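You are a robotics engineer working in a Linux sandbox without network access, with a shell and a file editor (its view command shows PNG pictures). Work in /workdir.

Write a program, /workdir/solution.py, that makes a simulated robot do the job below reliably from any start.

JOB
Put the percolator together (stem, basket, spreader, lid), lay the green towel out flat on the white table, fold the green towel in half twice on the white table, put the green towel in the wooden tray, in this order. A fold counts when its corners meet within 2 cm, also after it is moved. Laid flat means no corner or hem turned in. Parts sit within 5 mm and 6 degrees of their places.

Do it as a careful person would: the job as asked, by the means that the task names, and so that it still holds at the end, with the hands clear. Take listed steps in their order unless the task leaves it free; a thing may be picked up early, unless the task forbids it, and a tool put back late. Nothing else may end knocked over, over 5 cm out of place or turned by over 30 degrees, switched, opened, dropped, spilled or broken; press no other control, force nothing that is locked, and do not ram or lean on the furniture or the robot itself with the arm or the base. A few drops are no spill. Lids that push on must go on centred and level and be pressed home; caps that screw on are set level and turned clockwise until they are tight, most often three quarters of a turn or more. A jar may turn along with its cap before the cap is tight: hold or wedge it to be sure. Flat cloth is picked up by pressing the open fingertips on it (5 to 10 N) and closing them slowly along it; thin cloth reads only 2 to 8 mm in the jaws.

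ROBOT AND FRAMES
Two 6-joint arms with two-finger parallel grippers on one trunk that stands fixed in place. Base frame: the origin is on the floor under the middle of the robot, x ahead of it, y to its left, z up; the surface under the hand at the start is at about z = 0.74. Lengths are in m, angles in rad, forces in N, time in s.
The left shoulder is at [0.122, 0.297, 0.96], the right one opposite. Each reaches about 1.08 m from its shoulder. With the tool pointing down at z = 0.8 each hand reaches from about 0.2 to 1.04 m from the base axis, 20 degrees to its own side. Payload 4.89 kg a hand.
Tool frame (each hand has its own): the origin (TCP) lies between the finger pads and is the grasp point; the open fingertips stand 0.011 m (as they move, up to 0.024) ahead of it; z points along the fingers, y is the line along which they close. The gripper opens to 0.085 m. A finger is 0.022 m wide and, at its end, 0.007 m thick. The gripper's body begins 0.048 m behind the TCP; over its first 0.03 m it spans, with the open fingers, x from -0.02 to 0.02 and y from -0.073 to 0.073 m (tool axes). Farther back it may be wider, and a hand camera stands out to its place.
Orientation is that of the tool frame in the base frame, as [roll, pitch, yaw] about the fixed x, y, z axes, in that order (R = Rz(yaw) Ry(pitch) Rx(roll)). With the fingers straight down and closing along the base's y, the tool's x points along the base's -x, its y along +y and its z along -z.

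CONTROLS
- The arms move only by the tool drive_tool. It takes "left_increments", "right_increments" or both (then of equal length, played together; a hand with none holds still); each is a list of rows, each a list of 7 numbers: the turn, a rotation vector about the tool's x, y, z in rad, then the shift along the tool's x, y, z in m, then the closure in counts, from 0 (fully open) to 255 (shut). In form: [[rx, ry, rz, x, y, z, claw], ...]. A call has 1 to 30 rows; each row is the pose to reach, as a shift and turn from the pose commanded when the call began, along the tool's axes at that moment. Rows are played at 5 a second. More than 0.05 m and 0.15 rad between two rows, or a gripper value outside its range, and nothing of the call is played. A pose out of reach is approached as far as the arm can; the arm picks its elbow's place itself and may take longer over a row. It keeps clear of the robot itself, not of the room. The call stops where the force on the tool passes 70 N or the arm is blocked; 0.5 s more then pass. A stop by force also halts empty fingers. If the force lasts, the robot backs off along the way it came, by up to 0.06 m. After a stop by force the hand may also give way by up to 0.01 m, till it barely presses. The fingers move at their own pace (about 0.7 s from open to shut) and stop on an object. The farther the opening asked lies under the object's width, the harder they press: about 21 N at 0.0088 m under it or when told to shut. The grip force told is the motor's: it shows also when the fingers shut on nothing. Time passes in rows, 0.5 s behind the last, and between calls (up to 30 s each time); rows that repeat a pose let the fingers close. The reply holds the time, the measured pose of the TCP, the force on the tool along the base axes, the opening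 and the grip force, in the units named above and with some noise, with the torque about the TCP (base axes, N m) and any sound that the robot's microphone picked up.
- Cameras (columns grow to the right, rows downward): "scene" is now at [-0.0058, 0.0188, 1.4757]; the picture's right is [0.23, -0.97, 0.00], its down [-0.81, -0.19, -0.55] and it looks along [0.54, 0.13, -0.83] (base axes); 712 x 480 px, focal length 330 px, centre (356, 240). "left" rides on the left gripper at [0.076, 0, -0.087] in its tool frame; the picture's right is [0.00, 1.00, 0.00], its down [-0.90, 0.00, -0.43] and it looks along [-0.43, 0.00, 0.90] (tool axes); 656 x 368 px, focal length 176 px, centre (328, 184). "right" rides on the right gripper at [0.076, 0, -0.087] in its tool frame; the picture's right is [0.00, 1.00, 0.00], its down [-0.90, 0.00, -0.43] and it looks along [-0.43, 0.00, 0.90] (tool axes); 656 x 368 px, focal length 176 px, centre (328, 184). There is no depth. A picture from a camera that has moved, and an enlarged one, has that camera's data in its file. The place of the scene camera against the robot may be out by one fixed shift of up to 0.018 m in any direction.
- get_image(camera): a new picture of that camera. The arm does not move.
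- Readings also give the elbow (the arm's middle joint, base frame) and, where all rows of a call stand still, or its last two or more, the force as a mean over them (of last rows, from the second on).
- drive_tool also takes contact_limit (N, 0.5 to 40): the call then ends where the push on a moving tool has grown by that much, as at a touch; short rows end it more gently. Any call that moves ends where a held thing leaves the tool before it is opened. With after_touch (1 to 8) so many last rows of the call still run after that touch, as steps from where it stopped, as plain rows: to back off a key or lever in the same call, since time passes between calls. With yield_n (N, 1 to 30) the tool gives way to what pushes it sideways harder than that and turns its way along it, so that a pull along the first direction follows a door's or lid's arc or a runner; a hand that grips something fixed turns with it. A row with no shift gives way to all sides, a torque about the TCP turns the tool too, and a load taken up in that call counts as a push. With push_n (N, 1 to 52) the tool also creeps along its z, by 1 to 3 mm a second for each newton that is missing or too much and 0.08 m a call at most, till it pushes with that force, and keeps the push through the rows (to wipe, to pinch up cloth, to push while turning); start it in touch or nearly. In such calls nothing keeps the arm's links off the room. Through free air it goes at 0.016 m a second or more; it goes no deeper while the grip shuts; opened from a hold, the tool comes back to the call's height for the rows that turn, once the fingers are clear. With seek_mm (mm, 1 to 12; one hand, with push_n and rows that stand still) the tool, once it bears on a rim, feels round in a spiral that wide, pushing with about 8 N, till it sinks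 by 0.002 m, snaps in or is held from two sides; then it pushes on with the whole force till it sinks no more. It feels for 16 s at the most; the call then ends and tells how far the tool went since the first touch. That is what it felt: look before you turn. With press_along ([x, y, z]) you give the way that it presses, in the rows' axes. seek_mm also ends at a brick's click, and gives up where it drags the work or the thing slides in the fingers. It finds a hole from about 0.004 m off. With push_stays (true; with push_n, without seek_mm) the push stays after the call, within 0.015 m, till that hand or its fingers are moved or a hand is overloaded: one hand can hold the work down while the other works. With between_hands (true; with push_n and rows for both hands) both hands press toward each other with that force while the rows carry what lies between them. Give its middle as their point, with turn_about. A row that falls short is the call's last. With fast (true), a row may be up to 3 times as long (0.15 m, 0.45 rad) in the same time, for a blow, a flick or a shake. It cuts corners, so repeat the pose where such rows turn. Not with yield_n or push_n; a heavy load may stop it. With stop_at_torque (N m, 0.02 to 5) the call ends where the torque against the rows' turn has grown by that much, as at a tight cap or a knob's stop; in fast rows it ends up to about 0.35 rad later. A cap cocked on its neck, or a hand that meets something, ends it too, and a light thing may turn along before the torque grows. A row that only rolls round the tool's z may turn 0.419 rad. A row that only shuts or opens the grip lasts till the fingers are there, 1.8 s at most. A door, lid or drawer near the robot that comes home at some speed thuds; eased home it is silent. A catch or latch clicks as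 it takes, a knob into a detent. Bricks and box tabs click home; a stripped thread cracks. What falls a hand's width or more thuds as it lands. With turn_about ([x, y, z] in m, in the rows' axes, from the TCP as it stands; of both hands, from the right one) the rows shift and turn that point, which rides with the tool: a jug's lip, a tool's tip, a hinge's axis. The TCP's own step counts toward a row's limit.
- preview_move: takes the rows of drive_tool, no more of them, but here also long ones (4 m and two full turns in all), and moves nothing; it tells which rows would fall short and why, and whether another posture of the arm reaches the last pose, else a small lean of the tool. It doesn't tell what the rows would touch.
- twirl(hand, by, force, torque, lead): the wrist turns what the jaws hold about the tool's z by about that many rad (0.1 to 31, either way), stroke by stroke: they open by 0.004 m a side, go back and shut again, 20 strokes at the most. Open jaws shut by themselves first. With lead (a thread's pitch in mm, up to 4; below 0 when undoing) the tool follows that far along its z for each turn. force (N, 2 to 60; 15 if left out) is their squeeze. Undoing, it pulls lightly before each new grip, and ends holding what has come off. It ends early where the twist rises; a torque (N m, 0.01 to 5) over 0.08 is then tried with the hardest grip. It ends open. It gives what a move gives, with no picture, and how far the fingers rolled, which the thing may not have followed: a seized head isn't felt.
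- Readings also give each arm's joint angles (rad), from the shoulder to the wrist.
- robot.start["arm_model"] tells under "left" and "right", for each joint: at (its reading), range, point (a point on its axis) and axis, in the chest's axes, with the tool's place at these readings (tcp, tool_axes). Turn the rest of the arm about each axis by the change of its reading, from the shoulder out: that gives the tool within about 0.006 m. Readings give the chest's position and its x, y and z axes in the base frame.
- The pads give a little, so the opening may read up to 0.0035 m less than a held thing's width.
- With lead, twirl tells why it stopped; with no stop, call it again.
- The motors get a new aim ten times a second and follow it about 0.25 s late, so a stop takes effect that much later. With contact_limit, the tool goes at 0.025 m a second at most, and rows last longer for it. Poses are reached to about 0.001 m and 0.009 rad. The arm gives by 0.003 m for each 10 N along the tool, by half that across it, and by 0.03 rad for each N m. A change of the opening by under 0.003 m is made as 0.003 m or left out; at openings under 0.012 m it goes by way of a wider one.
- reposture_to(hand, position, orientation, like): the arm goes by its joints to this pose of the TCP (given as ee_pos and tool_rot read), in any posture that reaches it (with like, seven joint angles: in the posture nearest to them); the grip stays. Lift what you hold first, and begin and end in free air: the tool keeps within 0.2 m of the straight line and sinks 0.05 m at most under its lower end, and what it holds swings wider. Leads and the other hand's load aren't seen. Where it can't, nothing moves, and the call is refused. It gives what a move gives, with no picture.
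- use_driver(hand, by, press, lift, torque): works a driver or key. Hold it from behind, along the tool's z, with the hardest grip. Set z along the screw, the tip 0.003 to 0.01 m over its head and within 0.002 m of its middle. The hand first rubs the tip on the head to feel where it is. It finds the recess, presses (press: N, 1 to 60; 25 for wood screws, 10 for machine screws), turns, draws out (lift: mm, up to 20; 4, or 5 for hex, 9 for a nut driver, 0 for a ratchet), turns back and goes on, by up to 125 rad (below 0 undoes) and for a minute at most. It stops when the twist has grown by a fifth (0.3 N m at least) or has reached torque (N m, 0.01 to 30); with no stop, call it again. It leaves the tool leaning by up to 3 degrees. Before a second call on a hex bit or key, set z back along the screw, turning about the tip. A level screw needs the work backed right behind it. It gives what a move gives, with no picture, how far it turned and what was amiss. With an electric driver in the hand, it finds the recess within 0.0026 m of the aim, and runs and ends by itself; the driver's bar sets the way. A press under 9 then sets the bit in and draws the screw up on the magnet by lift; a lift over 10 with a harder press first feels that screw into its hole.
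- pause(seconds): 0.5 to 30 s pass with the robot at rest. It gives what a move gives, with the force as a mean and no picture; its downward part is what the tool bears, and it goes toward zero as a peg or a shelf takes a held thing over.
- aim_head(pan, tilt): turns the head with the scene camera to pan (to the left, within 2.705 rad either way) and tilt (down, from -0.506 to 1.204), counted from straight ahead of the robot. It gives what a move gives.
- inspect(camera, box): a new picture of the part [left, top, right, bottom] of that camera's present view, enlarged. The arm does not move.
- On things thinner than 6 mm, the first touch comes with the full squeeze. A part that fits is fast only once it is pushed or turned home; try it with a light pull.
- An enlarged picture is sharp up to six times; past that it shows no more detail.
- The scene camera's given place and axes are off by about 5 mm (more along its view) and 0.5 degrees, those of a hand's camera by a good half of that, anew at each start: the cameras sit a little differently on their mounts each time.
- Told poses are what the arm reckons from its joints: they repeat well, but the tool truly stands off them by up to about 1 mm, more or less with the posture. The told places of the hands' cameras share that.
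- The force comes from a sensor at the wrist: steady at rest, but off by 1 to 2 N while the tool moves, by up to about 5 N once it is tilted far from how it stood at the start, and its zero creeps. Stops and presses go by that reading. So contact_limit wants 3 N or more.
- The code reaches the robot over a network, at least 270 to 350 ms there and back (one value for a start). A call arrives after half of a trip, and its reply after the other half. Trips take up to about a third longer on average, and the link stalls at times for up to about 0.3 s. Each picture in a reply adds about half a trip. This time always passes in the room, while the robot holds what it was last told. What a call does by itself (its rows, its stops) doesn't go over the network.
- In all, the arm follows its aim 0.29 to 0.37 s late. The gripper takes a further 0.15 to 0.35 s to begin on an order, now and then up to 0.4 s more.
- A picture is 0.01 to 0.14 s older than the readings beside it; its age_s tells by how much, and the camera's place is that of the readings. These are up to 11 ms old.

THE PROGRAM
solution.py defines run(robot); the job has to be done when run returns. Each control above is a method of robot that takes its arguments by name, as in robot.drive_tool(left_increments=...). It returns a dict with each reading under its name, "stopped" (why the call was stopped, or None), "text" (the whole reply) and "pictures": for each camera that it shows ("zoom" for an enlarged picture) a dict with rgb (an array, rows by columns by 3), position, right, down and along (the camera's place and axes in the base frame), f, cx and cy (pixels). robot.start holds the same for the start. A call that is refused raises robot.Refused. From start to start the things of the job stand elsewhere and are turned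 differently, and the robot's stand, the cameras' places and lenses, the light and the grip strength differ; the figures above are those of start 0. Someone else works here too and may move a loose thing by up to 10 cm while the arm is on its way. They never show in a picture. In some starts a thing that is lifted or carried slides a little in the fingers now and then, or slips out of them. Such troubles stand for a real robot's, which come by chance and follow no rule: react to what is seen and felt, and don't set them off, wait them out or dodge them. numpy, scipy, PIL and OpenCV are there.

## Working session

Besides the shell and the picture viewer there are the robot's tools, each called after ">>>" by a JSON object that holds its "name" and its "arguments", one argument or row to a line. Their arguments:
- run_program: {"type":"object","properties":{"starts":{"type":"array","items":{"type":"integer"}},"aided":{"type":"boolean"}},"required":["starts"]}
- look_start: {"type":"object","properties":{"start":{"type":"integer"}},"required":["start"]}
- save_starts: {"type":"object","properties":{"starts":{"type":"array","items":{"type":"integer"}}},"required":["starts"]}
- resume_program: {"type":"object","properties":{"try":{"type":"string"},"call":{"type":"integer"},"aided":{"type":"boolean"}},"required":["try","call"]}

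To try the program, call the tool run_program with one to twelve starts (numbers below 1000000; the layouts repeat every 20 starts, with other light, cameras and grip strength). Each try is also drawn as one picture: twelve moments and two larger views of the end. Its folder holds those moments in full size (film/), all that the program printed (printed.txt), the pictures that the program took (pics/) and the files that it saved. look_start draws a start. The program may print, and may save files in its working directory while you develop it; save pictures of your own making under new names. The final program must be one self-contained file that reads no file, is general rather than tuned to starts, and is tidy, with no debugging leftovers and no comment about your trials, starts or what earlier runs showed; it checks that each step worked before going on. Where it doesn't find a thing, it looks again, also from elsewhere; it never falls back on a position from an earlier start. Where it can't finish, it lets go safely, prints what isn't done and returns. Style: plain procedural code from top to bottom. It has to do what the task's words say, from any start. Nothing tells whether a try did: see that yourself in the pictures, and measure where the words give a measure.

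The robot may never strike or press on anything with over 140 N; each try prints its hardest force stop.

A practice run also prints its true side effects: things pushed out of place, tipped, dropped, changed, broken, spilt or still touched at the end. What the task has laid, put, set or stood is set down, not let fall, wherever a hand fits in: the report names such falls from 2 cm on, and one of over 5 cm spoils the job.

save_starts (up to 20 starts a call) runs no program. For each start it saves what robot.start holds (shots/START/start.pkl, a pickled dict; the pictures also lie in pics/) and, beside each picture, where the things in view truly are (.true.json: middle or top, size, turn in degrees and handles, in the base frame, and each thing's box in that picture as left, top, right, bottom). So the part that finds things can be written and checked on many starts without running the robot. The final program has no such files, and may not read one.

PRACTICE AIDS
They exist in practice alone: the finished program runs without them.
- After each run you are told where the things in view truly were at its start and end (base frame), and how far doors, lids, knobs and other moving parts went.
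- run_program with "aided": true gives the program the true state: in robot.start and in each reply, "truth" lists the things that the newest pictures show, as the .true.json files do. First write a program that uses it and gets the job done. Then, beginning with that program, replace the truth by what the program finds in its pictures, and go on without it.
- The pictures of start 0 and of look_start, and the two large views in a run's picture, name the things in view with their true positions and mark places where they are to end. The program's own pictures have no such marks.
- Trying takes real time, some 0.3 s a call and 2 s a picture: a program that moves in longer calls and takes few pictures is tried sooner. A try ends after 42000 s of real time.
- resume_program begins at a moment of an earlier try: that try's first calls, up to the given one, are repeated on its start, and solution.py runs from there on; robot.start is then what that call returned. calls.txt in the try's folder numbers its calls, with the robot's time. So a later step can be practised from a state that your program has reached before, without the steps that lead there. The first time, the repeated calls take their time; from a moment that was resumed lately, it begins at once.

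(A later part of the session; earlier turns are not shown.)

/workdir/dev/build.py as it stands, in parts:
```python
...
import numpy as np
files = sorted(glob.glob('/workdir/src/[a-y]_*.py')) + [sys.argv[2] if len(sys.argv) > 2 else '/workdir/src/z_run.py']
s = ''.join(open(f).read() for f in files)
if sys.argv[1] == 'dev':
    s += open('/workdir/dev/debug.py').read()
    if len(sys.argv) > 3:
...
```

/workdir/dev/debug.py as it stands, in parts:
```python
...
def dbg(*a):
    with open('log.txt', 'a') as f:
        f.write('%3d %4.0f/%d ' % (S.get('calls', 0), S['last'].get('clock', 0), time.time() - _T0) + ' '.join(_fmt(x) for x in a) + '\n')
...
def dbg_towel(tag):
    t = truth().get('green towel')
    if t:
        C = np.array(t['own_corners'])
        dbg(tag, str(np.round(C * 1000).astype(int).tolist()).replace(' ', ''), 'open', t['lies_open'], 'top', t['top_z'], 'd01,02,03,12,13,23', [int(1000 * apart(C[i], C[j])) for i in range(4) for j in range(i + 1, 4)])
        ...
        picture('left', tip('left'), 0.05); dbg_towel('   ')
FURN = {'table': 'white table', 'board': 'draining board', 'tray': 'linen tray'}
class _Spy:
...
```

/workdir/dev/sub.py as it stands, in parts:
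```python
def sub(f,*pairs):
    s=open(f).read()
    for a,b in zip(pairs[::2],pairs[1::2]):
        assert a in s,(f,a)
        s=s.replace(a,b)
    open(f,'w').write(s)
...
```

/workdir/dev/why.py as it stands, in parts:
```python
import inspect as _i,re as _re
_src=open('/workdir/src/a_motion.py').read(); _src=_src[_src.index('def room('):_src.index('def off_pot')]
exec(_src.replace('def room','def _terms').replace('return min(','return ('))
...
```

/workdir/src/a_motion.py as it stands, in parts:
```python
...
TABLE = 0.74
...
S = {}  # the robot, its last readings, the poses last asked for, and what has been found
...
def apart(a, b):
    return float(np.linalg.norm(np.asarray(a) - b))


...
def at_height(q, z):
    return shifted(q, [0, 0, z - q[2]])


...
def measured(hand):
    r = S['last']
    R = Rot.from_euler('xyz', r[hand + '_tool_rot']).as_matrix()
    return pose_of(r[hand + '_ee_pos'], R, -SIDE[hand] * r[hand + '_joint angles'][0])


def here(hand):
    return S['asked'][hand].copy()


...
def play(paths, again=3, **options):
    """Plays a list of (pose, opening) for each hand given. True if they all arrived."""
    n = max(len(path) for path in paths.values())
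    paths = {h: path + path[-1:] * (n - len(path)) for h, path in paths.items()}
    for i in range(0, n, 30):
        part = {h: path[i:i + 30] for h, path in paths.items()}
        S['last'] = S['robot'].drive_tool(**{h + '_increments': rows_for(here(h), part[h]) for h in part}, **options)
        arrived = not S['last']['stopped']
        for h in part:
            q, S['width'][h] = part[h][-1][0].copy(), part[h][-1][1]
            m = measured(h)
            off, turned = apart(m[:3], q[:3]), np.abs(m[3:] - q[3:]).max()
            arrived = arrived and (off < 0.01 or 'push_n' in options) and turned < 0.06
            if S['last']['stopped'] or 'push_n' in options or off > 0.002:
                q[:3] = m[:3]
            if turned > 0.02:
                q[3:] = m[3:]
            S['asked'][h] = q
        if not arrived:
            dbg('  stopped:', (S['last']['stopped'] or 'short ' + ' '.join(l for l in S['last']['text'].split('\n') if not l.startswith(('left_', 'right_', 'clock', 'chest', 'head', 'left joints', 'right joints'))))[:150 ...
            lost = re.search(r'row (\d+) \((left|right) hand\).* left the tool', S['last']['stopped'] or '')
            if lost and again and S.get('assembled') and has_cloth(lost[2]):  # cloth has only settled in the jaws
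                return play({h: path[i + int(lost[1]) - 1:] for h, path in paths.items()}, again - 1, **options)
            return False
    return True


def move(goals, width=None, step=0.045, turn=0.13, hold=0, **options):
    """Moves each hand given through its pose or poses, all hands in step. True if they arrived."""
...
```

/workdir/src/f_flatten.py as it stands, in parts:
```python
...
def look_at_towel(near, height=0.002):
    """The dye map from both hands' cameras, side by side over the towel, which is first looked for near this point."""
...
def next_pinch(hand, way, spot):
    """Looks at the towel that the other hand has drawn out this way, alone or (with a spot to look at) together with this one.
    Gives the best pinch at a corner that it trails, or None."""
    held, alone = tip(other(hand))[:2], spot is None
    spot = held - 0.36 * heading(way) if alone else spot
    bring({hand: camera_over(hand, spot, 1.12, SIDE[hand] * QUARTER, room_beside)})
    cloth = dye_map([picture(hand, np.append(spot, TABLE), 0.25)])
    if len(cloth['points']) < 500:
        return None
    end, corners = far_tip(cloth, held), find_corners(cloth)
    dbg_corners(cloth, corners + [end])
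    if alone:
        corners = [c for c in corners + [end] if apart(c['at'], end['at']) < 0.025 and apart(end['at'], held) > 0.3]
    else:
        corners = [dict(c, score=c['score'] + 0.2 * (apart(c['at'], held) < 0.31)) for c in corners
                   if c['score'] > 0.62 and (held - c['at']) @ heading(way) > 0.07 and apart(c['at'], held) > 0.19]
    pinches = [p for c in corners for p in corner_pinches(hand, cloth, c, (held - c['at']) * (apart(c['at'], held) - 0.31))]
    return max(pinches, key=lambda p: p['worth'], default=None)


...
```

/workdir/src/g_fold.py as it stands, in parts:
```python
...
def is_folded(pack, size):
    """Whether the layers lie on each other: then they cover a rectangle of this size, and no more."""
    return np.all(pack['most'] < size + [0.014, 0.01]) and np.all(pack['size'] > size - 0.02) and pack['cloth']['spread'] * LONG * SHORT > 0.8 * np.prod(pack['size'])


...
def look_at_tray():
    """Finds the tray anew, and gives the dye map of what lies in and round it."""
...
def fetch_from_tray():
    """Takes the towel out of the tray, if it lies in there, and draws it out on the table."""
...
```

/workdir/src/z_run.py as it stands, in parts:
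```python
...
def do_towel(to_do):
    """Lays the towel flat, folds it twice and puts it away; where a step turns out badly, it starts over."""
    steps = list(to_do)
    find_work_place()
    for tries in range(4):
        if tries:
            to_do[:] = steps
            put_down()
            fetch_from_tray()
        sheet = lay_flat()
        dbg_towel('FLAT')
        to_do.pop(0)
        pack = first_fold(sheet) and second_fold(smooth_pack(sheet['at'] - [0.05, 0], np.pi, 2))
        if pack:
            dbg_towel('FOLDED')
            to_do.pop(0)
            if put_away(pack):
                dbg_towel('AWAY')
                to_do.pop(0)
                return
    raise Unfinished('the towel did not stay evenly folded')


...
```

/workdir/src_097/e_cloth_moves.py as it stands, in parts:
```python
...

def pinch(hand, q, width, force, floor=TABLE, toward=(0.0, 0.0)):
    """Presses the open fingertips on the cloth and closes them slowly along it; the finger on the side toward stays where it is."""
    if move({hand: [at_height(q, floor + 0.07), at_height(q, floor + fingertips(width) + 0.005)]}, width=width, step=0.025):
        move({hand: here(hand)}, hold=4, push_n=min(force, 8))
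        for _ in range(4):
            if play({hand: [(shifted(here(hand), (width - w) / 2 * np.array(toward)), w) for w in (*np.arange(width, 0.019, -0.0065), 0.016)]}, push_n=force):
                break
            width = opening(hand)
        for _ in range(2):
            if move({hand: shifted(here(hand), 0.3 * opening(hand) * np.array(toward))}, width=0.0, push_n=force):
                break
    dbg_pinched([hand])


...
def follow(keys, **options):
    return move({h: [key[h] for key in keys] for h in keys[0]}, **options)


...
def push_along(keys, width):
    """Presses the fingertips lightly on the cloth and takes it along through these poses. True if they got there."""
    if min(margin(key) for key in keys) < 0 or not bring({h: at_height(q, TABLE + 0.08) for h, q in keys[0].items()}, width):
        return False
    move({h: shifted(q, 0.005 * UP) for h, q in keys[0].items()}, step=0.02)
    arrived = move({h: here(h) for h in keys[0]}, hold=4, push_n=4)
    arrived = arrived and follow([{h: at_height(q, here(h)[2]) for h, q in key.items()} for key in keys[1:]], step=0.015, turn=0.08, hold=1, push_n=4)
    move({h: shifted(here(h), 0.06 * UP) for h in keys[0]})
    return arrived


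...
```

```bash
cd /workdir && cat src/d_cloth_seeing.py && grep -n "force" runs/098_start168/log.txt | head -40; head -c 1500 runs/098_start168/calls.txt
```

```text
# ---------------------------------------------------------------- seeing the towel
# The towel is checked. Along two of its hems runs the edge of a green stripe; the other two are white.

LONG, SHORT, PERIOD, STRIPE = 0.459, 0.301, 0.04, 0.017
GREEN_HEM, WHITE_HEM = -0.003, 0.02  # from such a hem to the middle of the nearest stripe
FLAT, HALVED, QUARTERED = np.array([[LONG, SHORT], [0.298, 0.225], [0.225, 0.148]])
CELL = 0.002


def clear_of_things(xy):
    """How far points lie inside the bare part of the table."""
    return np.minimum(inset(S['table'], xy), -np.maximum(inset(S['board'], xy), inset(S['tray'], xy)))


def dye_map(pics, z=TABLE + 0.002):
    """A map of the towel's dye, each cell from the camera most nearly over it: 0 for white, 0.6 in a stripe, 1 where stripes cross."""
    dye, slant = 0.0, np.inf
    for pic in pics:
        rgb, seen, xy = plan_view(pic, S['table']['at'], TABLE_SIZE, CELL, z)
        seen &= inset(S['board'], xy) < -0.008
        r, g, b = np.log(rgb + 6).transpose(2, 0, 1)
        hue = 1.6 * g - r - 0.6 * b
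        hue = np.maximum(seen * (hue - np.median(hue[seen] if seen.any() else hue)), -0.03).astype(np.float32)
        ground = cv2.blur(cv2.morphologyEx(cv2.blur(hue, (5, 5)), cv2.MORPH_OPEN, np.ones((27, 27))), (15, 15))
        here_slant = np.where(seen, np.linalg.norm(xy - pic['position'][:2], axis=2), np.inf)
        dye, slant = np.where(here_slant < slant, hue - ground, dye), np.minimum(here_slant, slant)
    full = max(0.4, np.percentile(dye[dye > 0.1], 90)) if np.any(dye > 0.1) else 1.0
    dye = np.interp(dye / full, [0.06, 0.18, 0.35, 0.85], [0, 0.6, 0.7, 1]).astype(np.float32)
    _, patch = cv2.connectedComponents(cv2.dilate((dye > 0.4).astype(np.uint8), np.ones((11, 11))))
    crossings = np.bincount(patch[dye > 0.9], minlength=patch.max() + 1)
    dye *= crossings[patch] > max(30, 0.1 * crossings.max())
    covered = cv2.morphologyEx((dye > 0.35).astype(np.uint8), cv2.MORPH_CLOSE, cv2.getStructuringElement(cv2.MORPH_ELLIPSE, (19, 19)))
    return {'dye': dye, 'known': np.isfinite(slant), 'xy': xy, 'points': xy[dye > 0.45], 'spread': covered.sum() * CELL ** 2 / (LONG * SHORT)}


def dye_at(cloth, xy, layer='dye'):
    return sample(np.asarray(cloth[layer], np.float32), ((xy - cloth['xy'][0, 0]) / CELL + 0.5)[..., ::-1])


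def weave(a, b, firsts):
    """The dye at distances a and b inside two hems."""
    sa, sb = [np.clip((STRIPE / 2 - np.abs((t - first + PERIOD / 2) % PERIOD - PERIOD / 2)) / 0.004 + 0.5, 0, 1) for t, first in zip((a, b), firsts)]
    return (np.clip(np.minimum(a, b) / 0.004 + 0.5, 0, 1) * (0.6 * (sa + sb) - 0.2 * sa * sb)).astype(np.float32)


def find_corners(cloth, least=0.55):
    """Corners that lie open on the table, best first. Seen from a corner, the cloth lies left of its first hem."""
    points = cloth['points']
    if len(points) < 20:
        return []
    t = np.arange(-14, 29) * CELL
    a, b = np.meshgrid(t, t, indexing='ij')
    weight = (np.exp(-(a * a + b * b) / (2 * 0.03 ** 2)) * np.where(np.minimum(a, b) < 0, 2, 1)).astype(np.float32)
    models = [weave(a, b, (i, j)) for i in (GREEN_HEM, WHITE_HEM) for j in (GREEN_HEM, WHITE_HEM)]
    rough = []
    for turn in np.radians(np.arange(0, 360, 6)):
        U = np.array([heading(turn), perp(heading(turn))])
        spans = [np.arange(along.min() - 0.06, along.max() + 0.07, CELL) for along in (points @ U.T).T]
        grid = np.dstack(np.meshgrid(*spans, indexing='ij')) @ U
        dye = dye_at(cloth, grid)
        power = cv2.matchTemplate(dye * dye, weight, cv2.TM_CCORR)
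        for kind, model in enumerate(models):
            score = (2 * cv2.matchTemplate(dye, weight * model, cv2.TM_CCORR) - power) / (weight * model ** 2).sum()
            rows, cols = np.nonzero((score == cv2.dilate(score, np.ones((15, 15)))) & (score > 0.25))
            rough += [(score[r, c], kind, grid[r + 14, c + 14], turn) for r, c in zip(rows, cols)]
    tried, found = [], []
    for rigid, kind, at, turn in sorted(rough, key=lambda r: -r[0]):
        if len(tried) < 30 and all(k != kind or apart(at, p) > 0.012 for k, p in tried):
            tried.append((kind, at))
            scale = np.sqrt(weight / (weight * models[kind] ** 2).sum())

            def misses(x):
                u, v = x[4] * heading(x[2]), x[5] * heading(x[3])
                gaps = scale * (dye_at(cloth, at + 0.03 * x[:2] + a[..., None] * u + b[..., None] * v) - models[kind])
                return np.append(gaps, 0.35 * np.array([x[3] - x[2] - QUARTER, x[4] - 1, x[5] - 1, 2 * max(0, x[4] - 1), 2 * max(0, x[5] - 1)]))
            best = least_squares(lambda x: misses(x + [-1, -1, turn - 1, turn + QUARTER - 1, 0, 0]), np.ones(6), diff_step=0.02, max_nfev=12)
            x = best.x + [-1, -1, turn - 1, turn + QUARTER - 1, 0, 0]
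            found.append({'at': at + 0.03 * x[:2], 'hems': [heading(x[2]), heading(x[3])], 'score': 0.6 * (1 - 2 * best.cost) + 0.4 * rigid})
    corners = []
    for corner in sorted(found, key=lambda c: -c['score']):
        seen = dye_at(cloth, corner['at'] + 0.015 * np.mgrid[-1:2, -1:2].T, 'known').mean() > 0.85
        if seen and corner['score'] > least and all(apart(corner['at'], c['at']) > 0.035 for c in corners):
            corners.append(corner)
    return corners


def far_tip(cloth, origin):
    """The cloth's farthest end from a point, told like a corner; for where no corner lies open."""
    points = cloth['points']
    end = points[np.linalg.norm(points - origin, axis=1).argmax()]
    inward = bearing(points[np.linalg.norm(points - end, axis=1) < 0.06].mean(0) - end)
    return {'at': end, 'hems': [heading(inward - 0.4), heading(inward + 0.4)], 'score': 0.5}


def soft(image, width):
    return cv2.GaussianBlur(np.asarray(image, np.float32), (0, 0), width / CELL)


def whole_weaves(size):
    """The four ways that the towel can look when it lies in this size, with a border of 2 cm."""
    a, b = np.meshgrid(*[np.arange(-0.02, side + 0.021, CELL) for side in size], indexing='ij')
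    within = np.clip(np.minimum(size[0] - a, size[1] - b) / 0.004 + 0.5, 0, 1).astype(np.float32)
    return [within * weave(a, b, (i, j)) for i in (GREEN_HEM, size[0] - GREEN_HEM) for j in (GREEN_HEM, size[1] - GREEN_HEM)]


def fit_sheet(cloth):
    """Lays the whole towel's weave onto the map. Gives its rectangle, with its 'corners', counter-clockwise from the near right
    one, and the 'flaws' at twenty points along the hem from each of them: over 1 where something is turned in."""
    middle, _, rough = cv2.minAreaRect(cloth['points'].astype(np.float32))
    wide = np.dstack(np.meshgrid(*[np.arange(-0.08, size + 0.081, CELL) - size / 2 for size in (LONG, SHORT)], indexing='ij'))
    models, best = whole_weaves(FLAT), (-1,)
    for turn in wrap(2 * np.radians(rough + np.add.outer([0, 90], np.arange(-12, 13, 2)))).ravel() / 2:
        U = np.array([heading(turn), perp(heading(turn))])
        grid = middle + 0.985 * wide @ U
        for model in models:
            _, score, _, (col, row) = cv2.minMaxLoc(cv2.matchTemplate(dye_at(cloth, grid), model, cv2.TM_CCOEFF_NORMED))
            best = max(best, (score, model, U, grid[row:row + model.shape[0], col:col + model.shape[1]]), key=lambda t: t[0])
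    _, model, U, place = best
    slopes = np.gradient(soft(model, 0.004), CELL)
    for width in np.geomspace(0.07, 0.018, 16):
        gap = soft(model - dye_at(cloth, place), 0.004)
        place = place + np.dstack([soft(g * gap, width) / (soft(g * g, width) + 60) for g in slopes]) @ U
    dye = dye_at(cloth, place)
    found = np.minimum(cv2.dilate(dye, np.ones((3, 3))), model)
    ends = np.array([[0, 0], [LONG, 0], [LONG, SHORT], [0, SHORT]])
    rim = ends[:, None] + np.linspace(0, 1, 21)[:-1, None] * (np.roll(ends, -1, 0) - ends)[:, None]
    cells = ((rim + 0.02) / CELL + 0.5)[..., ::-1]
    tips, hems = [sample(1 - (soft(found, width) + 0.005) / (soft(model, width) + 0.005), cells) for width in (0.006, 0.011)]
    rim = sample(place.astype(np.float32), cells)
    short = np.array([LONG, SHORT] * 2) - np.linalg.norm(np.roll(rim[:, 0], -1, 0) - rim[:, 0], axis=1)
    flaws = np.maximum(hems / 0.55, np.maximum(short, np.roll(short, 1))[:, None] / 0.025 * (np.arange(20) == 0))
    flaws[:, 0] = np.maximum(flaws[:, 0], tips[:, 0] / 0.68)
    dbg_sheet(rim, tips, hems, short)
    return {'at': rim[::2, 10].mean(0), 'turn': bearing(rim[2, 10] - rim[0, 10]) - QUARTER, 'size': FLAT, 'corners': rim[:, 0], 'flaws': flaws, 'cloth': cloth}


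def find_end(cloth, size, at, turn, cells):
    """Finds the last cells of an end of the towel, lying in this size, that faces about this way, with its hem's middle near a point.
    Gives that middle, the ways outward and to the left, as long as the cloth lies stretched, and how well it fits."""
    local = np.dstack(np.meshgrid(np.arange(-0.02, size[0] + 0.021, CELL)[-cells:] - size[0], np.arange(-0.02, size[1] + 0.021, CELL) - size[1] / 2, indexing='ij'))
    wide, models, best = np.pad(local, ((25, 25), (25, 25), (0, 0)), 'reflect', reflect_type='odd'), whole_weaves(size), (-1,)
    for t in turn + np.radians(np.arange(-16, 17, 2)):
        for U in (np.array([0.985 * heading(t), stretched * perp(heading(t))]) for stretched in (0.94, 0.985)):
            for model in models:
                _, score, _, (col, row) = cv2.minMaxLoc(cv2.matchTemplate(dye_at(cloth, at + wide @ U), model[-cells:], cv2.TM_CCOEFF_NORMED))
                best = max(best, (score, at + (np.array([row, col]) - 25) * CELL @ U, U, model[-cells:]), key=lambda b: b[0])
    _, at, U, model = best

    def changed(x):
        return at + 0.05 * (x[:2] - 1), U + 0.4 * (x[2:].reshape(2, 2) - 1)

    def misses(x):
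        middle, ways = changed(x)
        return soft((dye_at(cloth, middle + local @ ways) - model) * dye_at(cloth, at + local @ U, 'known'), 0.003).ravel()
    at, U = changed(least_squares(misses, np.ones(6), diff_step=0.01, max_nfev=15).x)
    return at, U[0], U[1], np.corrcoef(dye_at(cloth, at + local @ U).ravel(), model.ravel())[0, 1]
26: 51  106/110   stopped: stopped in row 5 (left hand): the force on the tool changed by as much as was asked; the commanded pose now lies on the row's line, as far along as th 0.006 0.005
39: 78  154/171   stopped: stopped in row 5 (left hand): the force on the tool changed by as much as was asked; the commanded pose now lies on the row's line, as far along as th 0.007 0.002
49: 97  192/213   stopped: stopped in row 20 (left hand): the force on the tool changed by as much as was asked; the commanded pose now lies on the row's line, as far along as t 0.007 0.002
59:116  227/256   stopped: stopped in row 10 (left hand): the force on the tool changed by as much as was asked; the commanded pose now lies on the row's line, as far along as t 0.007 0.001
60:117  229/263   stopped: stopped in row 6 (left hand): the force on the tool changed by as much as was asked; the commanded pose now lies on the row's line, as far along as th 0.006 0.001
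78:149  314/679   stopped: stopped in row 6 (left hand): the force on the tool changed by as much as was asked; the commanded pose now lies on the row's line, as far along as th 0.062 0.005
89:168  359/936   stopped: stopped in row 5 (right hand): the force on the tool changed by as much as was asked; the commanded pose now lies on the row's line, as far along as t 0.136 0.019
201:437 1007/2797   stopped: stopped in row 5 (left hand): the force on the tool changed by as much as was asked; the commanded pose now lies on the row's line, as far along as th 0.052 0.007
212:456 1049/2997   stopped: stopped in row 7 (left hand): the force on the tool changed by as much as was asked; the commanded pose now lies on the row's line, as far along as th 0.087 0.003
223:475 1090/3178   stopped: stopped in row 6 (right hand): the force on the tool changed by as much as was asked; the commanded pose now lies on the row's line, as far along as t 0.132 0.004
243:511 1188/3548   stopped: stopped in row 6 (right hand): the force on the tool changed by as much as was asked; the commanded pose now lies on the row's line, as far along as t 0.048 0.002
254:530 1236/3731   stopped: stopped in row 5 (left hand): the force on the tool changed by as much as was asked; the commanded pose now lies on the row's line, as far along as th 0.136 0.004
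357:779 1871/5329   stopped: stopped in row 8 (right hand): the force on the tool changed by as much as was asked; the commanded pose now lies on the row's line, as far along as t 0.039 0.002
368:798 1916/5567   stopped: stopped in row 6 (left hand): the force on the tool changed by as much as was asked; the commanded pose now lies on the row's line, as far along as th 0.131 0.002
1 3.4 s drive_tool
2 3.8 s get_image
3 4.2 s get_image
4 8.2 s drive_tool
5 8.6 s inspect
6 12.4 s drive_tool
7 12.8 s inspect
8 16.6 s drive_tool
9 17.0 s inspect
10 20.8 s drive_tool
11 21.2 s inspect
12 24.0 s drive_tool
13 24.3 s inspect
14 28.9 s drive_tool
15 32.9 s drive_tool
16 33.2 s inspect
17 35.5 s drive_tool
18 35.8 s inspect
19 38.4 s drive_tool
20 38.7 s inspect
21 41.0 s drive_tool
22 41.4 s inspect
23 44.2 s drive_tool
24 44.5 s inspect
25 48.5 s drive_tool
26 48.8 s inspect
27 51.0 s drive_tool
28 51.3 s inspect
29 55.1 s drive_tool
30 55.4 s inspect
31 59.4 s drive_tool
32 59.7 s inspect
33 61.6 s drive_tool
34 62.0 s inspect
35 71.8 s drive_tool
36 74.6 s drive_tool
37 74.9 s inspect
38 77.8 s drive_tool
39 78.2 s inspect
40 81.1 s drive_tool
41 81.4 s inspect
42 83.6 s drive_tool
43 86.6 s drive_tool
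44 88.6 s drive_tool
45 90.0 s drive_tool
46 93.6 s drive_tool
47 93.9 s inspect
48 95.9 s drive_tool
49 99.0 s drive_tool
50 104.3 s drive_tool
51 106.2 s drive_tool
52 108.2 s drive_tool
53 109.8 s drive_tool
54 111.6 s drive_tool
55 113.4 s drive_tool
56 113.7 s inspect
57 116.2 s drive_tool
58 116.5 s inspect
59 119.4 s drive_tool
60 119.7 s inspect
61 123.2 s drive_tool
62 123.5 s inspect
63 125.9 s drive_tool
64 128.5 s drive_tool
65 130.4 s drive_tool
66 131.8 s drive_tool
67 135.2 s drive_tool
68 135.5 s inspect
69 138.1 s drive_tool
70 138.4 s inspect
71 141.0 s drive_tool
72 141.3 s inspect
73 144.0 s drive_tool
74 144.4 s inspect
75 146.7 s drive_t
```

```bash
cd /workdir && grep -h "stopped: short" runs/09[678]_*/log.txt | cut -c1-220 | head -50; grep -c "stopped: short" runs/098_*/log.txt
```

```text
528 1262/5654   stopped: short left hand out of reach, approached as far as the arm can: row 1 (row 1: the arm would meet the other arm; short by 0.004 m and 0.0 rad) 0.067 0.004
529 1264/5655   stopped: short left hand out of reach, approached as far as the arm can: row 1 (row 1: the arm would meet the other arm; short by 0.031 m and 0.0 rad) 0.001 0.004
530 1265/5657   stopped: short left hand out of reach, approached as far as the arm can: row 3 (row 3: the arm would meet the other arm; short by 0.021 m and 0.0 rad) 0.391 0.773
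533 1268/5660   stopped: short left hand out of reach, approached as far as the arm can: row 1 (row 1: the arm would meet the other arm; short by 0.013 m and 0.0 rad) 0.287 0.773
536 1271/5664   stopped: short left hand out of reach, approached as far as the arm can: row 1 (row 1: the arm would meet the other arm; short by 0.014 m and 0.0 rad) 0.451 1.599
537 1273/5665   stopped: short right hand out of reach, approached as far as the arm can: row 5 (row 5: the arm would meet the other arm; short by 0.013 m and 0.105 rad) 0.222 1.381
578 1386/6088   stopped: short right hand out of reach, approached as far as the arm can: row 12 (row 12: the arm would meet the other arm; short by 0.014 m and 0.122 rad) 0.128 1.136
581 1391/6098   stopped: short left hand out of reach, approached as far as the arm can: row 1 (row 1: the arm would meet the other arm; short by 0.033 m and 0.0 rad) 0.101 0.011
582 1392/6099   stopped: short left hand out of reach, approached as far as the arm can: row 1 (row 1: the arm would meet the other arm; short by 0.024 m and 0.0 rad) 0.047 0.011
583 1394/6101   stopped: short left hand out of reach, approached as far as the arm can: row 1 (row 1: the arm would meet the other arm; short by 0.037 m and 0.0 rad) 0.349 1.389
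586 1397/6104   stopped: short left hand out of reach, approached as far as the arm can: row 1 (row 1: the arm would meet the other arm; short by 0.018 m and 0.0 rad) 0.041 0.001
185  403/1241   stopped: short  0.001 0.002
293  705/3403   stopped: short  0.015 0.030
294  706/3412   stopped: short  0.011 0.020
304  755/3784   stopped: short right hand out of reach, approached as far as the arm can: row 3 (row 3: the arm would meet the other arm; short by 0.029 m and 0.0 rad) 0.030 0.004
349  923/4588   stopped: short  0.012 0.005
197  479/1389   stopped: short  0.002 0.005
172  373/1015   stopped: short  0.012 0.020
runs/098_start160/log.txt:1
runs/098_start162/log.txt:0
runs/098_start163/log.txt:0
runs/098_start164/log.txt:0
runs/098_start166/log.txt:0
runs/098_start167/log.txt:0
runs/098_start168/log.txt:1
runs/098_start169/log.txt:0
runs/098_start171/log.txt:0
runs/098_start172/log.txt:0
runs/098_start173/log.txt:0
runs/098_start176/log.txt:0
```

```bash
cd /workdir && grep -n "CARRY" runs/098_start172/log.txt; awk '$1>=335' runs/098_start172/log.txt | cut -c1-230 | tail -40
```

```text
270:533 1271/4282 CARRY [0.5215 0.0006] -1.676 -1.676 0.030
274:543 1296/4334 CARRY [0.5215 0.0006] -1.676 -1.676 0.030
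496 1188/4043   pinched (left [ 0.5502  0.0297  0.7824 -1.5572] 0.0053 8) (right [0.6254 0.0148 0.7659 3.1552] 0.0020 31)
497 1188/4044     peek62 traced [[788,239,741],[785,238,744],[489,223,742],[496,225,742]] open 0.470 top 0.776 d01,02,03,12,13,23 (4 299 292 296 289 7)
502 1195/4077     peek63 shut [[788,239,741],[785,238,744],[490,226,744],[497,227,743]] open 0.490 top 0.766 d01,02,03,12,13,23 (4 298 291 295 288 7)
507 1206/4121   pack #87 [226. 298. 225. 165.] fill 1.277
507 1206/4121     truth [[788,239,741],[785,238,744],[490,230,744],[497,231,743]] open 0.500 top 0.764 d01,02,03,12,13,23 (4 298 291 295 288 7)
510 1218/4165   pinched (left [ 0.4982  0.2041  0.7659 -1.5471] 0.0023 31) (right [0.5205 0.0132 0.7769 3.1484] 0.0023 31)
511 1218/4167     peek64 traced [[788,237,741],[784,236,744],[498,229,768],[502,231,762]] open 0.500 top 0.775 d01,02,03,12,13,23 (5 291 286 287 282 7)
514 1222/4190   far end #90 [0.7955 0.1332] 0.094 0.072 0.814 (0.274 0.282) (0.097 -0.076)
514 1222/4190     truth [[787,238,741],[783,237,744],[618,234,880],[618,236,871]] open 0.310 top 0.885 d01,02,03,12,13,23 (5 218 213 213 208 9)
514 1222/4190   more {'left': array([-0.0023, -0.    ]), 'right': array([0.0116, 0.0001])} held [0.021  0.0266]
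516 1227/4218     peek65 down [[789,236,741],[787,236,743],[775,239,781],[772,241,774]] open 0.250 top 0.781 d01,02,03,12,13,23 (2 42 37 39 34 7)
523 1243/4257   pack #93 [229. 229. 143. 146.] fill 0.958
523 1243/4257     truth [[788,237,741],[785,237,743],[801,236,741],[789,240,745]] open 0.260 top 0.764 d01,02,03,12,13,23 (3 13 5 16 5 13)
526 1254/4268     peek66 smoothed [[788,237,741],[785,237,743],[801,236,741],[790,242,744]] open 0.260 top 0.764 d01,02,03,12,13,23 (3 13 6 16 7 12)
530 1262/4274   pack #96 [230. 231. 145. 148.] fill 0.952
530 1262/4274     truth [[788,237,741],[785,237,743],[801,236,741],[790,242,744]] open 0.260 top 0.764 d01,02,03,12,13,23 (3 13 6 16 7 12)
530 1262/4274 FOLDED [[788,237,741],[785,237,743],[801,236,741],[790,242,744]] open 0.260 top 0.764 d01,02,03,12,13,23 (3 13 6 16 7 12)
533 1271/4281   tray 0.955 [0.003 0.003] 0.000
533 1271/4282 CARRY [0.5215 0.0006] -1.676 -1.676 0.030
534 1275/4284   swivel {'left': array([0.7319, 0.1206, 0.7555, 0.0798, 0.    , 0.    ])} 10 10
543 1296/4334   pack #99 [230. 228. 143. 148.] fill 0.950
543 1296/4334     truth [[421,75,741],[421,72,743],[425,88,741],[417,77,744]] open 0.260 top 0.764 d01,02,03,12,13,23 (3 13 5 16 6 13)
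543 1296/4334 CARRY [0.5215 0.0006] -1.676 -1.676 0.030
545 1304/4338   still there 0.900 0.999
549 1312/4373   pinched (left [ 0.5848 -0.0705  0.7693 -1.6854] 0.0053 5)
550 1312/4376     peek67 pinched [[421,73,741],[421,70,743],[425,86,741],[418,72,746]] open 0.250 top 0.764 d01,02,03,12,13,23 (3 13 5 16 4 16)
552 1320/4416   pinched (left [ 0.5785 -0.0605  0.7824 -1.6854] 0.0020 30) (right [ 0.5021 -0.0676  0.7659 -0.1146] 0.0033 31)
553 1320/4418     peek68 traced [[422,74,741],[421,71,743],[426,86,741],[416,63,749]] open 0.240 top 0.772 d01,02,03,12,13,23 (3 12 14 15 11 26)
558 1328/4468     peek69 shut [[419,71,741],[419,68,743],[423,83,741],[413,60,749]] open 0.240 top 0.772 d01,02,03,12,13,23 (3 12 14 15 11 26)
560 1334/4505     peek70 in [[386,-278,746],[384,-283,747],[388,-270,747],[379,-298,753]] open 0.240 top 0.795 d01,02,03,12,13,23 (5 8 22 13 16 30)
565 1345/4526   tray 0.718 [0. 0.] 0.000
565 1345/4526   pack #105 [217. 228. 150. 155.] fill 0.935
565 1345/4526     truth [[387,-277,746],[384,-282,747],[388,-269,747],[379,-296,754]] open 0.260 top 0.770 d01,02,03,12,13,23 (5 8 22 13 16 29)
565 1345/4526 AWAY [[387,-277,746],[384,-282,747],[388,-269,747],[379,-296,754]] open 0.260 top 0.770 d01,02,03,12,13,23 (5 8 22 13 16 29)
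567 1348/4529     peek71 before [[387,-277,746],[384,-282,747],[388,-269,747],[379,-296,754]] open 0.260 top 0.770 d01,02,03,12,13,23 (5 8 22 13 16 29)
572 1357/4547     peek72 BENT [[385,-274,746],[383,-278,747],[386,-264,749],[378,-295,752]] open 0.260 top 0.768 d01,02,03,12,13,23 (4 10 22 14 18 32)
575 1361/4550     peek73 before [[385,-274,746],[383,-278,747],[386,-264,749],[378,-295,752]] open 0.260 top 0.768 d01,02,03,12,13,23 (4 10 22 14 18 32)
580 1370/4579     peek74 BENT [[384,-271,746],[381,-276,747],[384,-262,748],[376,-291,753]] open 0.260 top 0.767 d01,02,03,12,13,23 (5 9 22 14 16 30)
582 1374/4581 END ()
582 1374/4581 real time 4582
```

```bash
cd /workdir && cat dev/stages.py | head -40; python3 dev/stages.py 098 | cut -c1-200
```

```text
import sys,glob,re
import numpy as np
for d in sorted(glob.glob('/workdir/runs/%s_*'%sys.argv[1])):
    if sys.argv[2:] and d.split('start')[1] not in sys.argv[2:]: continue
    o=[]; prev=''; half=False
    for l in open(d+'/log.txt'):
        m=re.search(r'(\S+) +(\[\[.*\]\]) open',l)
        if m:
            c=np.array(eval(m[2])); tag=m[1]
            if tag=='truth' and ' pack ' in prev and half: tag='HALF'; half=False
            if tag=='FLAT':
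                half=True
                near=np.argsort(c[:,0]); N=sorted(near[:2],key=lambda i:c[i,1]); F=sorted(near[2:],key=lambda i:c[i,1]); order=[F[0],N[0],N[1],F[1]]
                o.append('FR,NR,NL,FL=c%d%d%d%d'%tuple(order))
            if tag.isupper():
                c=c[order]; g=lambda i,j:int(round(np.linalg.norm(c[i]-c[j])))
                o.append('%s z%s '%(tag,','.join(str(z-741) for z in c[:,2]))+('' if tag=='FLAT' else 'g%d,%d'%(g(0,1),g(2,3)) + ('' if tag[:4]=='HALF' else ',%d,%d max%d'%(g(1,2),g(0,3),max(g(i,j) for i in range(4) for j in range(4))))))
        prev=l
    print(d.split('start')[1],' | '.join(o))
160 FR,NR,NL,FL=c0123 | FLAT z5,11,2,0  | HALF z0,2,4,0 g5,4
162 FR,NR,NL,FL=c3210 | FLAT z0,4,0,0  | HALF z0,1,8,0 g2,9 | FOLDED z0,1,3,8 g2,8,4,9 max9 | AWAY z5,6,8,13 g2,7,4,8 max8 | BENT z5,6,8,14 g3,8,3,9 max9 | BENT z5,6,8,15 g3,8,2,10 max10
163 FR,NR,NL,FL=c3210 | FLAT z2,2,0,0  | HALF z0,0,2,0 g8,5 | FOLDED z0,2,3,10 g8,7,2,13 max13 | AWAY z5,7,8,15 g8,10,2,14 max14 | BENT z5,7,7,81 g9,74,2,77 max77 | BENT z5,6,7,81 g8,77,6,78 max78
164 FR,NR,NL,FL=c3210 | FLAT z5,0,0,0  | HALF z2,4,5,0 g3,6 | FOLDED z0,2,3,9 g5,7,3,10 max10 | AWAY z5,7,8,14 g4,9,3,10 max10 | BENT z5,7,8,81 g5,73,2,76 max76 | BENT z5,7,8,82 g4,75,2,78 max78
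166 FR,NR,NL,FL=c3210 | FLAT z3,0,1,3  | HALF z1,3,6,3 g3,4 | FOLDED z0,2,4,6 g7,2,2,9 max9 | AWAY z5,7,8,12 g5,6,1,7 max7 | BENT z5,7,8,12 g5,6,1,8 max8 | BENT z5,7,9,12 g5,5,2,8 max8
167 FR,NR,NL,FL=c3210 | FLAT z7,0,0,0  | HALF z6,8,1,0 g5,3 | FOLDED z1,2,4,5 g3,2,4,7 max7 | AWAY z6,8,10,11 g4,4,3,8 max8 | BENT z6,8,9,11 g4,5,3,8 max8 | BENT z6,8,9,11 g4,5,3,8 max8
168 FR,NR,NL,FL=c0123 | FLAT z1,0,0,0  | HALF z0,2,7,0 g4,8 | FOLDED z0,2,3,7 g4,8,8,8 max8 | FR,NR,NL,FL=c3210 | FLAT z0,0,1,0  | HALF z0,9,5,0 g10,5 | FOLDED z0,2,2,9 g4,9,5,16 max16 | FR,NR,NL,FL=c
169 FR,NR,NL,FL=c3210 | FLAT z0,6,0,0  | HALF z0,2,13,0 g4,15 | FOLDED z0,2,2,11 g2,10,2,12 max12 | AWAY z5,6,8,16 g2,12,2,13 max13 | BENT z5,7,8,14 g2,10,2,10 max10 | BENT z5,6,7,14 g2,11,2,10 max11
171 FR,NR,NL,FL=c3210 | FLAT z2,0,5,0  | HALF z1,1,5,0 g10,6 | FOLDED z0,1,4,8 g9,7,5,13 max13 | AWAY z5,7,9,12 g7,10,3,12 max12 | BENT z5,7,8,11 g7,7,2,12 max12 | BENT z5,6,8,10 g6,7,3,12 max12
172 FR,NR,NL,FL=c0123 | FLAT z0,0,0,8  | HALF z0,2,5,3 g4,7 | FOLDED z0,2,0,3 g4,13,16,6 max16 | AWAY z5,6,6,13 g6,29,14,22 max29 | BENT z5,6,8,11 g5,32,14,23 max32 | BENT z5,6,7,12 g6,30,14,23 max30
173 FR,NR,NL,FL=c3210 | FLAT z3,4,15,0  | HALF z0,0,1,0 g11,4 | FOLDED z0,2,9,8 g10,18,16,15 max18 | AWAY z5,7,15,14 g11,18,15,17 max18 | BENT z5,7,15,13 g10,19,15,17 max19 | BENT z5,7,15,14 g11,18,14
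176 FR,NR,NL,FL=c3210 | FLAT z4,2,4,2  | HALF z0,2,2,0 g6,3 | FOLDED z0,2,6,7 g6,3,5,10 max10 | AWAY z6,8,11,12 g5,7,4,8 max8 | BENT z5,7,10,11 g5,11,3,10 max11 | BENT z6,7,10,79 g4,70,4,74 max74
```

```bash
cd /workdir && cat > dev/carry.py <<'EOF'
"""carry.py RUN...: corner offsets (along the way to the spine, and across) relative to the lowest corner at FOLDED, before the spine pinch, after trace, in tray"""
import sys, glob, re, json, numpy as np
for r in sys.argv[1:]:
  for d in sorted(glob.glob('/workdir/runs/%s_start*' % r)):
    L = open(d + '/log.txt').read().splitlines()
    k = [i for i, l in enumerate(L) if ' AWAY ' in l]
    if not k: continue
    k = k[-1]; f = [i for i, l in enumerate(L[:k]) if ' FOLDED ' in l][-1]
    def C(l):
        m = re.search(r'\[\[.*\]\]', l); return np.array(json.loads(m[0]), float)
    def gap(c): return max(np.linalg.norm(c[i] - c[j]) for i in range(4) for j in range(4))
    last = lambda t: [l for l in L[f:k] if t in l][-1]
    c0, c1, c2, c3 = C(L[f]), C(last(' pinched [[')), C(last(' traced [[')), C(L[k])
    p = [l for l in L[f:k] if 'pinched (' in l][-2:]
    w = re.findall(r'\] (0\.\d+) (\d+)', ' '.join(p))
    z = re.search(r'\[ ?\S+\s+\S+\s+(\S+)', p[0])[1]
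    print(d[-12:], 'fold x', (c0[:, 0] - c0[:, 0].min()).astype(int), 'y', (c0[:, 1] - c0[:, 1].min()).astype(int), 'gaps %2d %2d %2d %2d' % (gap(c0), gap(c1), gap(c2), gap(c3)), 'trace dy', (c2 - c1)[:, 1].astype(int), 'carry dy', ((c3 - c2)[:, 1] - np.median((c3 - c2)[:, 1])).astype(int), z, [x[0][3:] for x in w])
EOF
python3 dev/carry.py 095 096 097 098
```

```text
097_start141 fold x [7 9 7 0] y [5 3 0 4] gaps  9  9  9  9 trace dy [1 2 3 2] carry dy [-1  0  0  3] 0.7696 ['032', '025', '047']
097_start145 fold x [0 4 3 1] y [11  8  4  0] gaps 11 10 10  8 trace dy [-2 -1 -1 -2] carry dy [0 0 0 0] 0.7692 ['065', '060', '041']
097_start149 fold x [0 4 5 3] y [0 2 2 4] gaps  6  6  6  7 trace dy [0 1 0 0] carry dy [1 0 0 0] 0.7684 ['024', '024', '043']
097_start150 fold x [ 0 10  0  5] y [8 3 6 0] gaps 18 17 17 15 trace dy [1 4 4 3] carry dy [ 0 -1  3  0] 0.7702 ['019', '019', '041']
097_start154 fold x [7 6 8 0] y [0 6 8 6] gaps 18 18 18 16 trace dy [-3 -2 -2 -3] carry dy [ 0  0 -1  0] 0.7696 ['081', '025', '045']
097_start158 fold x [9 9 6 0] y [0 3 2 3] gaps 16 14 15 14 trace dy [1 1 1 0] carry dy [-2 -1  1  3] 0.7694 ['027', '024', '040']
097_start159 fold x [0 1 5 3] y [7 0 7 4] gaps 19 18 17 19 trace dy [0 0 1 1] carry dy [-1 -1  1  1] 0.7694 ['039', '020', '045']
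098_start162 fold x [2 5 2 0] y [5 0 1 2] gaps  8  8  8  8 trace dy [2 2 2 2] carry dy [1 0 0 0] 0.7692 ['020', '020', '040']
098_start163 fold x [0 1 0 1] y [ 8 10  8  0] gaps 12 12 12 13 trace dy [2 3 2 2] carry dy [-1 -1  2  1] 0.77 ['021', '021', '039']
098_start164 fold x [3 5 4 0] y [3 0 3 5] gaps  9 10  9  9 trace dy [5 5 5 5] carry dy [-2  0  0  0] 0.7678 ['031', '020', '048']
098_start166 fold x [5 6 5 0] y [4 5 4 0] gaps  8  8  8  7 trace dy [3 3 4 3] carry dy [0 0 0 2] 0.7698 ['064', '064', '040']
098_start167 fold x [0 2 3 2] y [5 6 3 0] gaps  6  6  7  7 trace dy [1 2 2 1] carry dy [-1  0  0  1] 0.7699 ['025', '025', '045']
098_start169 fold x [0 3 1 2] y [4 0 1 0] gaps 11 13 13 13 trace dy [4 4 3 4] carry dy [-2  0  1  0] 0.7692 ['075', '020', '040']
098_start171 fold x [0 6 2 5] y [9 9 8 0] gaps 13 13 11 11 trace dy [5 5 4 3] carry dy [-1  0  1  0] 0.7697 ['019', '019', '045']
098_start172 fold x [ 3  0 16  5] y [1 1 0 6] gaps 16 16 26 29 trace dy [ 1  1  0 -9] carry dy [ 3  1 -1 -5] 0.7693 ['053', '020', '033']
098_start173 fold x [ 0 15  4  9] y [9 0 9 0] gaps 17 18 17 17 trace dy [4 3 4 3] carry dy [-1  0  0  1] 0.768 ['030', '027', '034']
098_start176 fold x [2 5 2 0] y [7 7 5 0] gaps 10  8  9  8 trace dy [4 5 4 4] carry dy [-2 -1  1  1] 0.7697 ['023', '020', '040']
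```

```bash
cd /workdir && for f in runs/09[3-8]_*/log.txt; do awk -v f=$f '/ pack #/{p=$0} / (AWAY|FOLDED) /{n=split(p,a,"#"); m=split($0,b,"d01,02,03,12,13,23"); print substr(f,6,12), $3, a[2], b[2]}' $f; done | sort -k2,2 -s | cut -c1-120
```

```text
097_start141 AWAY 96 [218. 224. 144. 146.] fill 0.977  (9 8 7 4 6 4)
097_start145 AWAY 97 [221. 226. 146. 148.] fill 0.968  (6 6 8 3 7 4)
097_start149 AWAY 100 [220. 222. 142. 147.] fill 0.975  (4 4 6 1 7 7)
097_start150 AWAY 84 [220. 224. 145. 149.] fill 0.964  (15 12 15 5 5 5)
097_start154 AWAY 97 [223. 226. 144. 147.] fill 0.958  (5 8 16 3 16 15)
097_start158 AWAY 106 [223. 224. 146. 148.] fill 0.959  (10 11 14 3 7 5)
097_start159 AWAY 84 [218. 225. 146. 148.] fill 0.963  (15 19 19 10 7 3)
098_start162 AWAY 91 [216. 224. 132. 149.] fill 1.011  (7 7 8 3 6 2)
098_start163 AWAY 91 [220. 224. 149. 148.] fill 0.951  (9 11 13 2 9 8)
098_start164 AWAY 95 [219. 225. 144. 147.] fill 0.970  (9 9 9 3 6 4)
098_start166 AWAY 91 [220. 225. 149. 147.] fill 0.959  (6 6 7 1 6 5)
098_start167 AWAY 91 [220. 223. 145. 147.] fill 0.970  (4 5 7 3 6 3)
098_start169 AWAY 91 [222. 226. 144. 146.] fill 0.979  (12 12 13 2 3 1)
098_start171 AWAY 100 [221. 226. 148. 147.] fill 0.958  (9 8 11 3 9 6)
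098_start172 AWAY 105 [217. 228. 150. 155.] fill 0.935  (5 8 22 13 16 29)
098_start173 AWAY 104 [217. 228. 147. 150.] fill 0.957  (17 10 17 14 10 10)
098_start176 AWAY 91 [218. 224. 149. 149.] fill 0.954  (7 7 8 3 8 4)
097_start140 FOLDED 88 [227. 227. 148. 148.] fill 0.949  (6 3 4 6 6 2)
097_start141 FOLDED 85 [230. 232. 148. 148.] fill 0.961  (6 8 9 3 9 8)
097_start143 FOLDED 77 [227. 227. 147. 149.] fill 0.945  (2 10 12 8 11 5)
097_start145 FOLDED 88 [232. 236. 149. 148.] fill 0.950  (5 7 11 4 9 4)
097_start149 FOLDED 91 [232. 231. 148. 146.] fill 0.954  (4 6 6 1 3 3)
097_start150 FOLDED 75 [229. 231. 148. 144.] fill 0.961  (17 13 18 10 6 8)
097_start153 FOLDED 100 [226. 226. 149. 147.] fill 0.949  (3 21 18 23 15 26)
097_start154 FOLDED 88 [231. 234. 148. 142.] fill 0.970  (6 9 18 5 17 13)
097_start158 FOLDED 97 [229. 227. 146. 149.] fill 0.960  (8 10 16 3 10 6)
097_start159 FOLDED 75 [229. 231. 148. 151.] fill 0.955  (17 18 19 8 5 3)
098_start162 FOLDED 82 [230. 231. 147. 148.] fill 0.952  (7 8 8 3 6 2)
098_start163 FOLDED 82 [226. 223. 149. 147.] fill 0.957  (7 8 12 2 10 8)
098_start164 FOLDED 86 [231. 230. 147. 147.] fill 0.966  (6 7 9 3 7 4)
098_start166 FOLDED 82 [229. 229. 148. 149.] fill 0.952  (2 4 8 2 8 6)
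098_start167 FOLDED 82 [232. 230. 147. 147.] fill 0.972  (2 4 6 3 6 3)
098_start168 FOLDED 102 [228. 230. 146. 144.] fill 0.958  (3 5 7 8 6 8)
098_start168 FOLDED 156 [232. 235. 148. 142.] fill 0.957  (9 12 15 5 7 4)
098_start168 FOLDED 215 [229. 229. 147. 147.] fill 0.956  (4 5 3 8 8 4)
098_start169 FOLDED 82 [231. 232. 143. 146.] fill 0.979  (10 9 11 2 2 2)
098_start171 FOLDED 91 [229. 226. 148. 147.] fill 0.962  (7 7 13 5 9 8)
098_start172 FOLDED 96 [230. 231. 145. 148.] fill 0.952  (3 13 6 16 7 12)
098_start173 FOLDED 95 [229. 227. 146. 147.] fill 0.941  (17 7 15 15 10 10)
098_start176 FOLDED 82 [229. 231. 148. 149.] fill 0.952  (3 5 10 5 10 5)
```

```bash
cd /workdir && cp -r src src_098 && cd src && cat > /workdir/tmp/e.py <<'EOF'
exec(open('/workdir/dev/sub.py').read())
sub('a_motion.py',
"""                return play({h: path[i + int(lost[1]) - 1:] for h, path in paths.items()}, again - 1, **options)
""",
"""                return play({h: path[i + int(lost[1]) - 1:] for h, path in paths.items()}, again - 1, **options)
            if again and not S['last']['stopped'] and 'short by' not in S['last']['text']:  # the arm only lags
                return play({h: path[min(i + 30, n) - 1:] for h, path in paths.items()}, again - 1, **options)
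""",
"[:150], off, turned)", "[:150], *[(apart(measured(h)[:3], part[h][-1][0][:3]), np.abs(measured(h) - part[h][-1][0])[3:].max(), S['last'][h + '_force']) for h in part])")
sub('e_cloth_moves.py',
'''def pinch(hand, q, width''',
'''def press(hands, force):
    """Lets the fingertips sink from just over the cloth till they bear on it. Gives the push that then reads as this force."""
    idle = {h: np.clip(S['last'][h + '_force'][2], -2, 2) for h in hands}
    push = float(force + max(idle.values()))
    for _ in range(4):
        move({h: here(h) for h in hands}, hold=4, push_n=min(push, 9))
        dbg('    press', push, *[(h, idle[h], S['last'][h + '_force'][2], '%.4f' % here(h)[2]) for h in hands])
        if all(S['last'][h + '_force'][2] > min(push, 9) - 2 for h in hands):
            break
    return push


def pinch(hand, q, width''',
"""        move({hand: here(hand)}, hold=4, push_n=min(force, 8))
""", """        force = press([hand], force)
""",
"""    arrived = move({h: here(h) for h in keys[0]}, hold=4, push_n=4)
    arrived = arrived and follow([{h: at_height(q, here(h)[2]) for h, q in key.items()} for key in keys[1:]], step=0.015, turn=0.08, hold=1, push_n=4)
""", """    push = press(list(keys[0]), 4.5)
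    arrived = follow([{h: at_height(q, here(h)[2]) for h, q in key.items()} for key in keys[1:]], step=0.015, turn=0.08, hold=1, push_n=push)
""")
sub('f_flatten.py', "np.append(spot, TABLE), 0.25)])", "np.append(spot, TABLE), 0.25 if alone else 0.33)])")
sub('g_fold.py', "size + [0.014, 0.01])", "size + [0.014, 0.04 * size[1]])")
sub('z_run.py', """                dbg_towel('AWAY')
""", """                dbg_towel('AWAY')
                dbg_fetch()
""")
EOF
python3 /workdir/tmp/e.py && cd .. && python3 - <<'EOF'
exec(open('/workdir/dev/sub.py').read())
sub('dev/debug.py', "FURN = {", """def dbg_fetch():
    if time.time() - _T0 < 4200:
        fetch_from_tray(); look_at_towel(S['middle']); dbg_towel('FETCHED'); look_at_tray()
FURN = {""")
EOF
python3 dev/build.py dev; grep -n "def picture" -A32 src/b_seeing.py
```

```text
2079 lines
UNDEFINED S0 in restore
unused: []
16:def picture(hand, centre=None, radius=0.0):
17-    """A picture from a hand's camera: whole, or enlarged to what lies within radius of a point."""
18-    if centre is None:
19-        pic = S['robot'].get_image(camera=hand)['pictures'][hand]
20-    else:
21-        q, lens = measured(hand), S['lens'][hand]
22-        R, size = axes(q), np.array(lens['rgb'].shape[1::-1], float)
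23-        camera = dict(lens, position=q[:3] + R @ lens['position'], **{k: R @ lens[k] for k in ('right', 'down', 'along')})
24-        uv = project(camera, [centre + radius * np.append(heading(a), 0) for a in np.arange(12) * np.pi / 6])
25-        low, high = np.clip([uv.min(0), uv.max(0)], 0, size)
26-        half = size / 2 * np.clip(((high - low) / size).max(), 1 / 5, 0.99)
27-        middle = np.clip((low + high) / 2, half, size - half)
28-        pic = S['robot'].inspect(camera=hand, box=[int(v) for v in (*(middle - half), *(middle + half))])['pictures']['zoom']
29-    pic = remounted(dict(pic, position=np.asarray(pic['position'])), S['mount'][hand])
30-    dbg_picture(pic)
31-    return pic
32-
33-
34-def camera_over(hand, xy, z, yaw, free=room):
35-    """The pose that puts the hand's camera over a point, or as near to that as the arm has room for."""
36-    return within_reach(hand, pose(np.asarray(xy) + 0.076 * heading(yaw), z, yaw), free)
37-
38-
39-def sample(image, uv):
40-    uv = np.asarray(uv - 0.5, np.float32)
41-    return cv2.remap(image, uv[..., 0], uv[..., 1], cv2.INTER_LINEAR)
42-
43-
44-def open_view(pic, uv):
45-    """Which of these points lie in the picture and clear of the hand's own open fingers."""
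46-    h, w = pic['rgb'].shape[:2]
47-    side, down = np.abs(uv[..., 0] - pic['cx']) / pic['f'], (uv[..., 1] - pic['cy']) / pic['f']
48-    hand = (down > 0.1) & (side < 0.55 + 1.25 * (down - 0.1)) & ((side > 0.27) | (down > 0.53))
```

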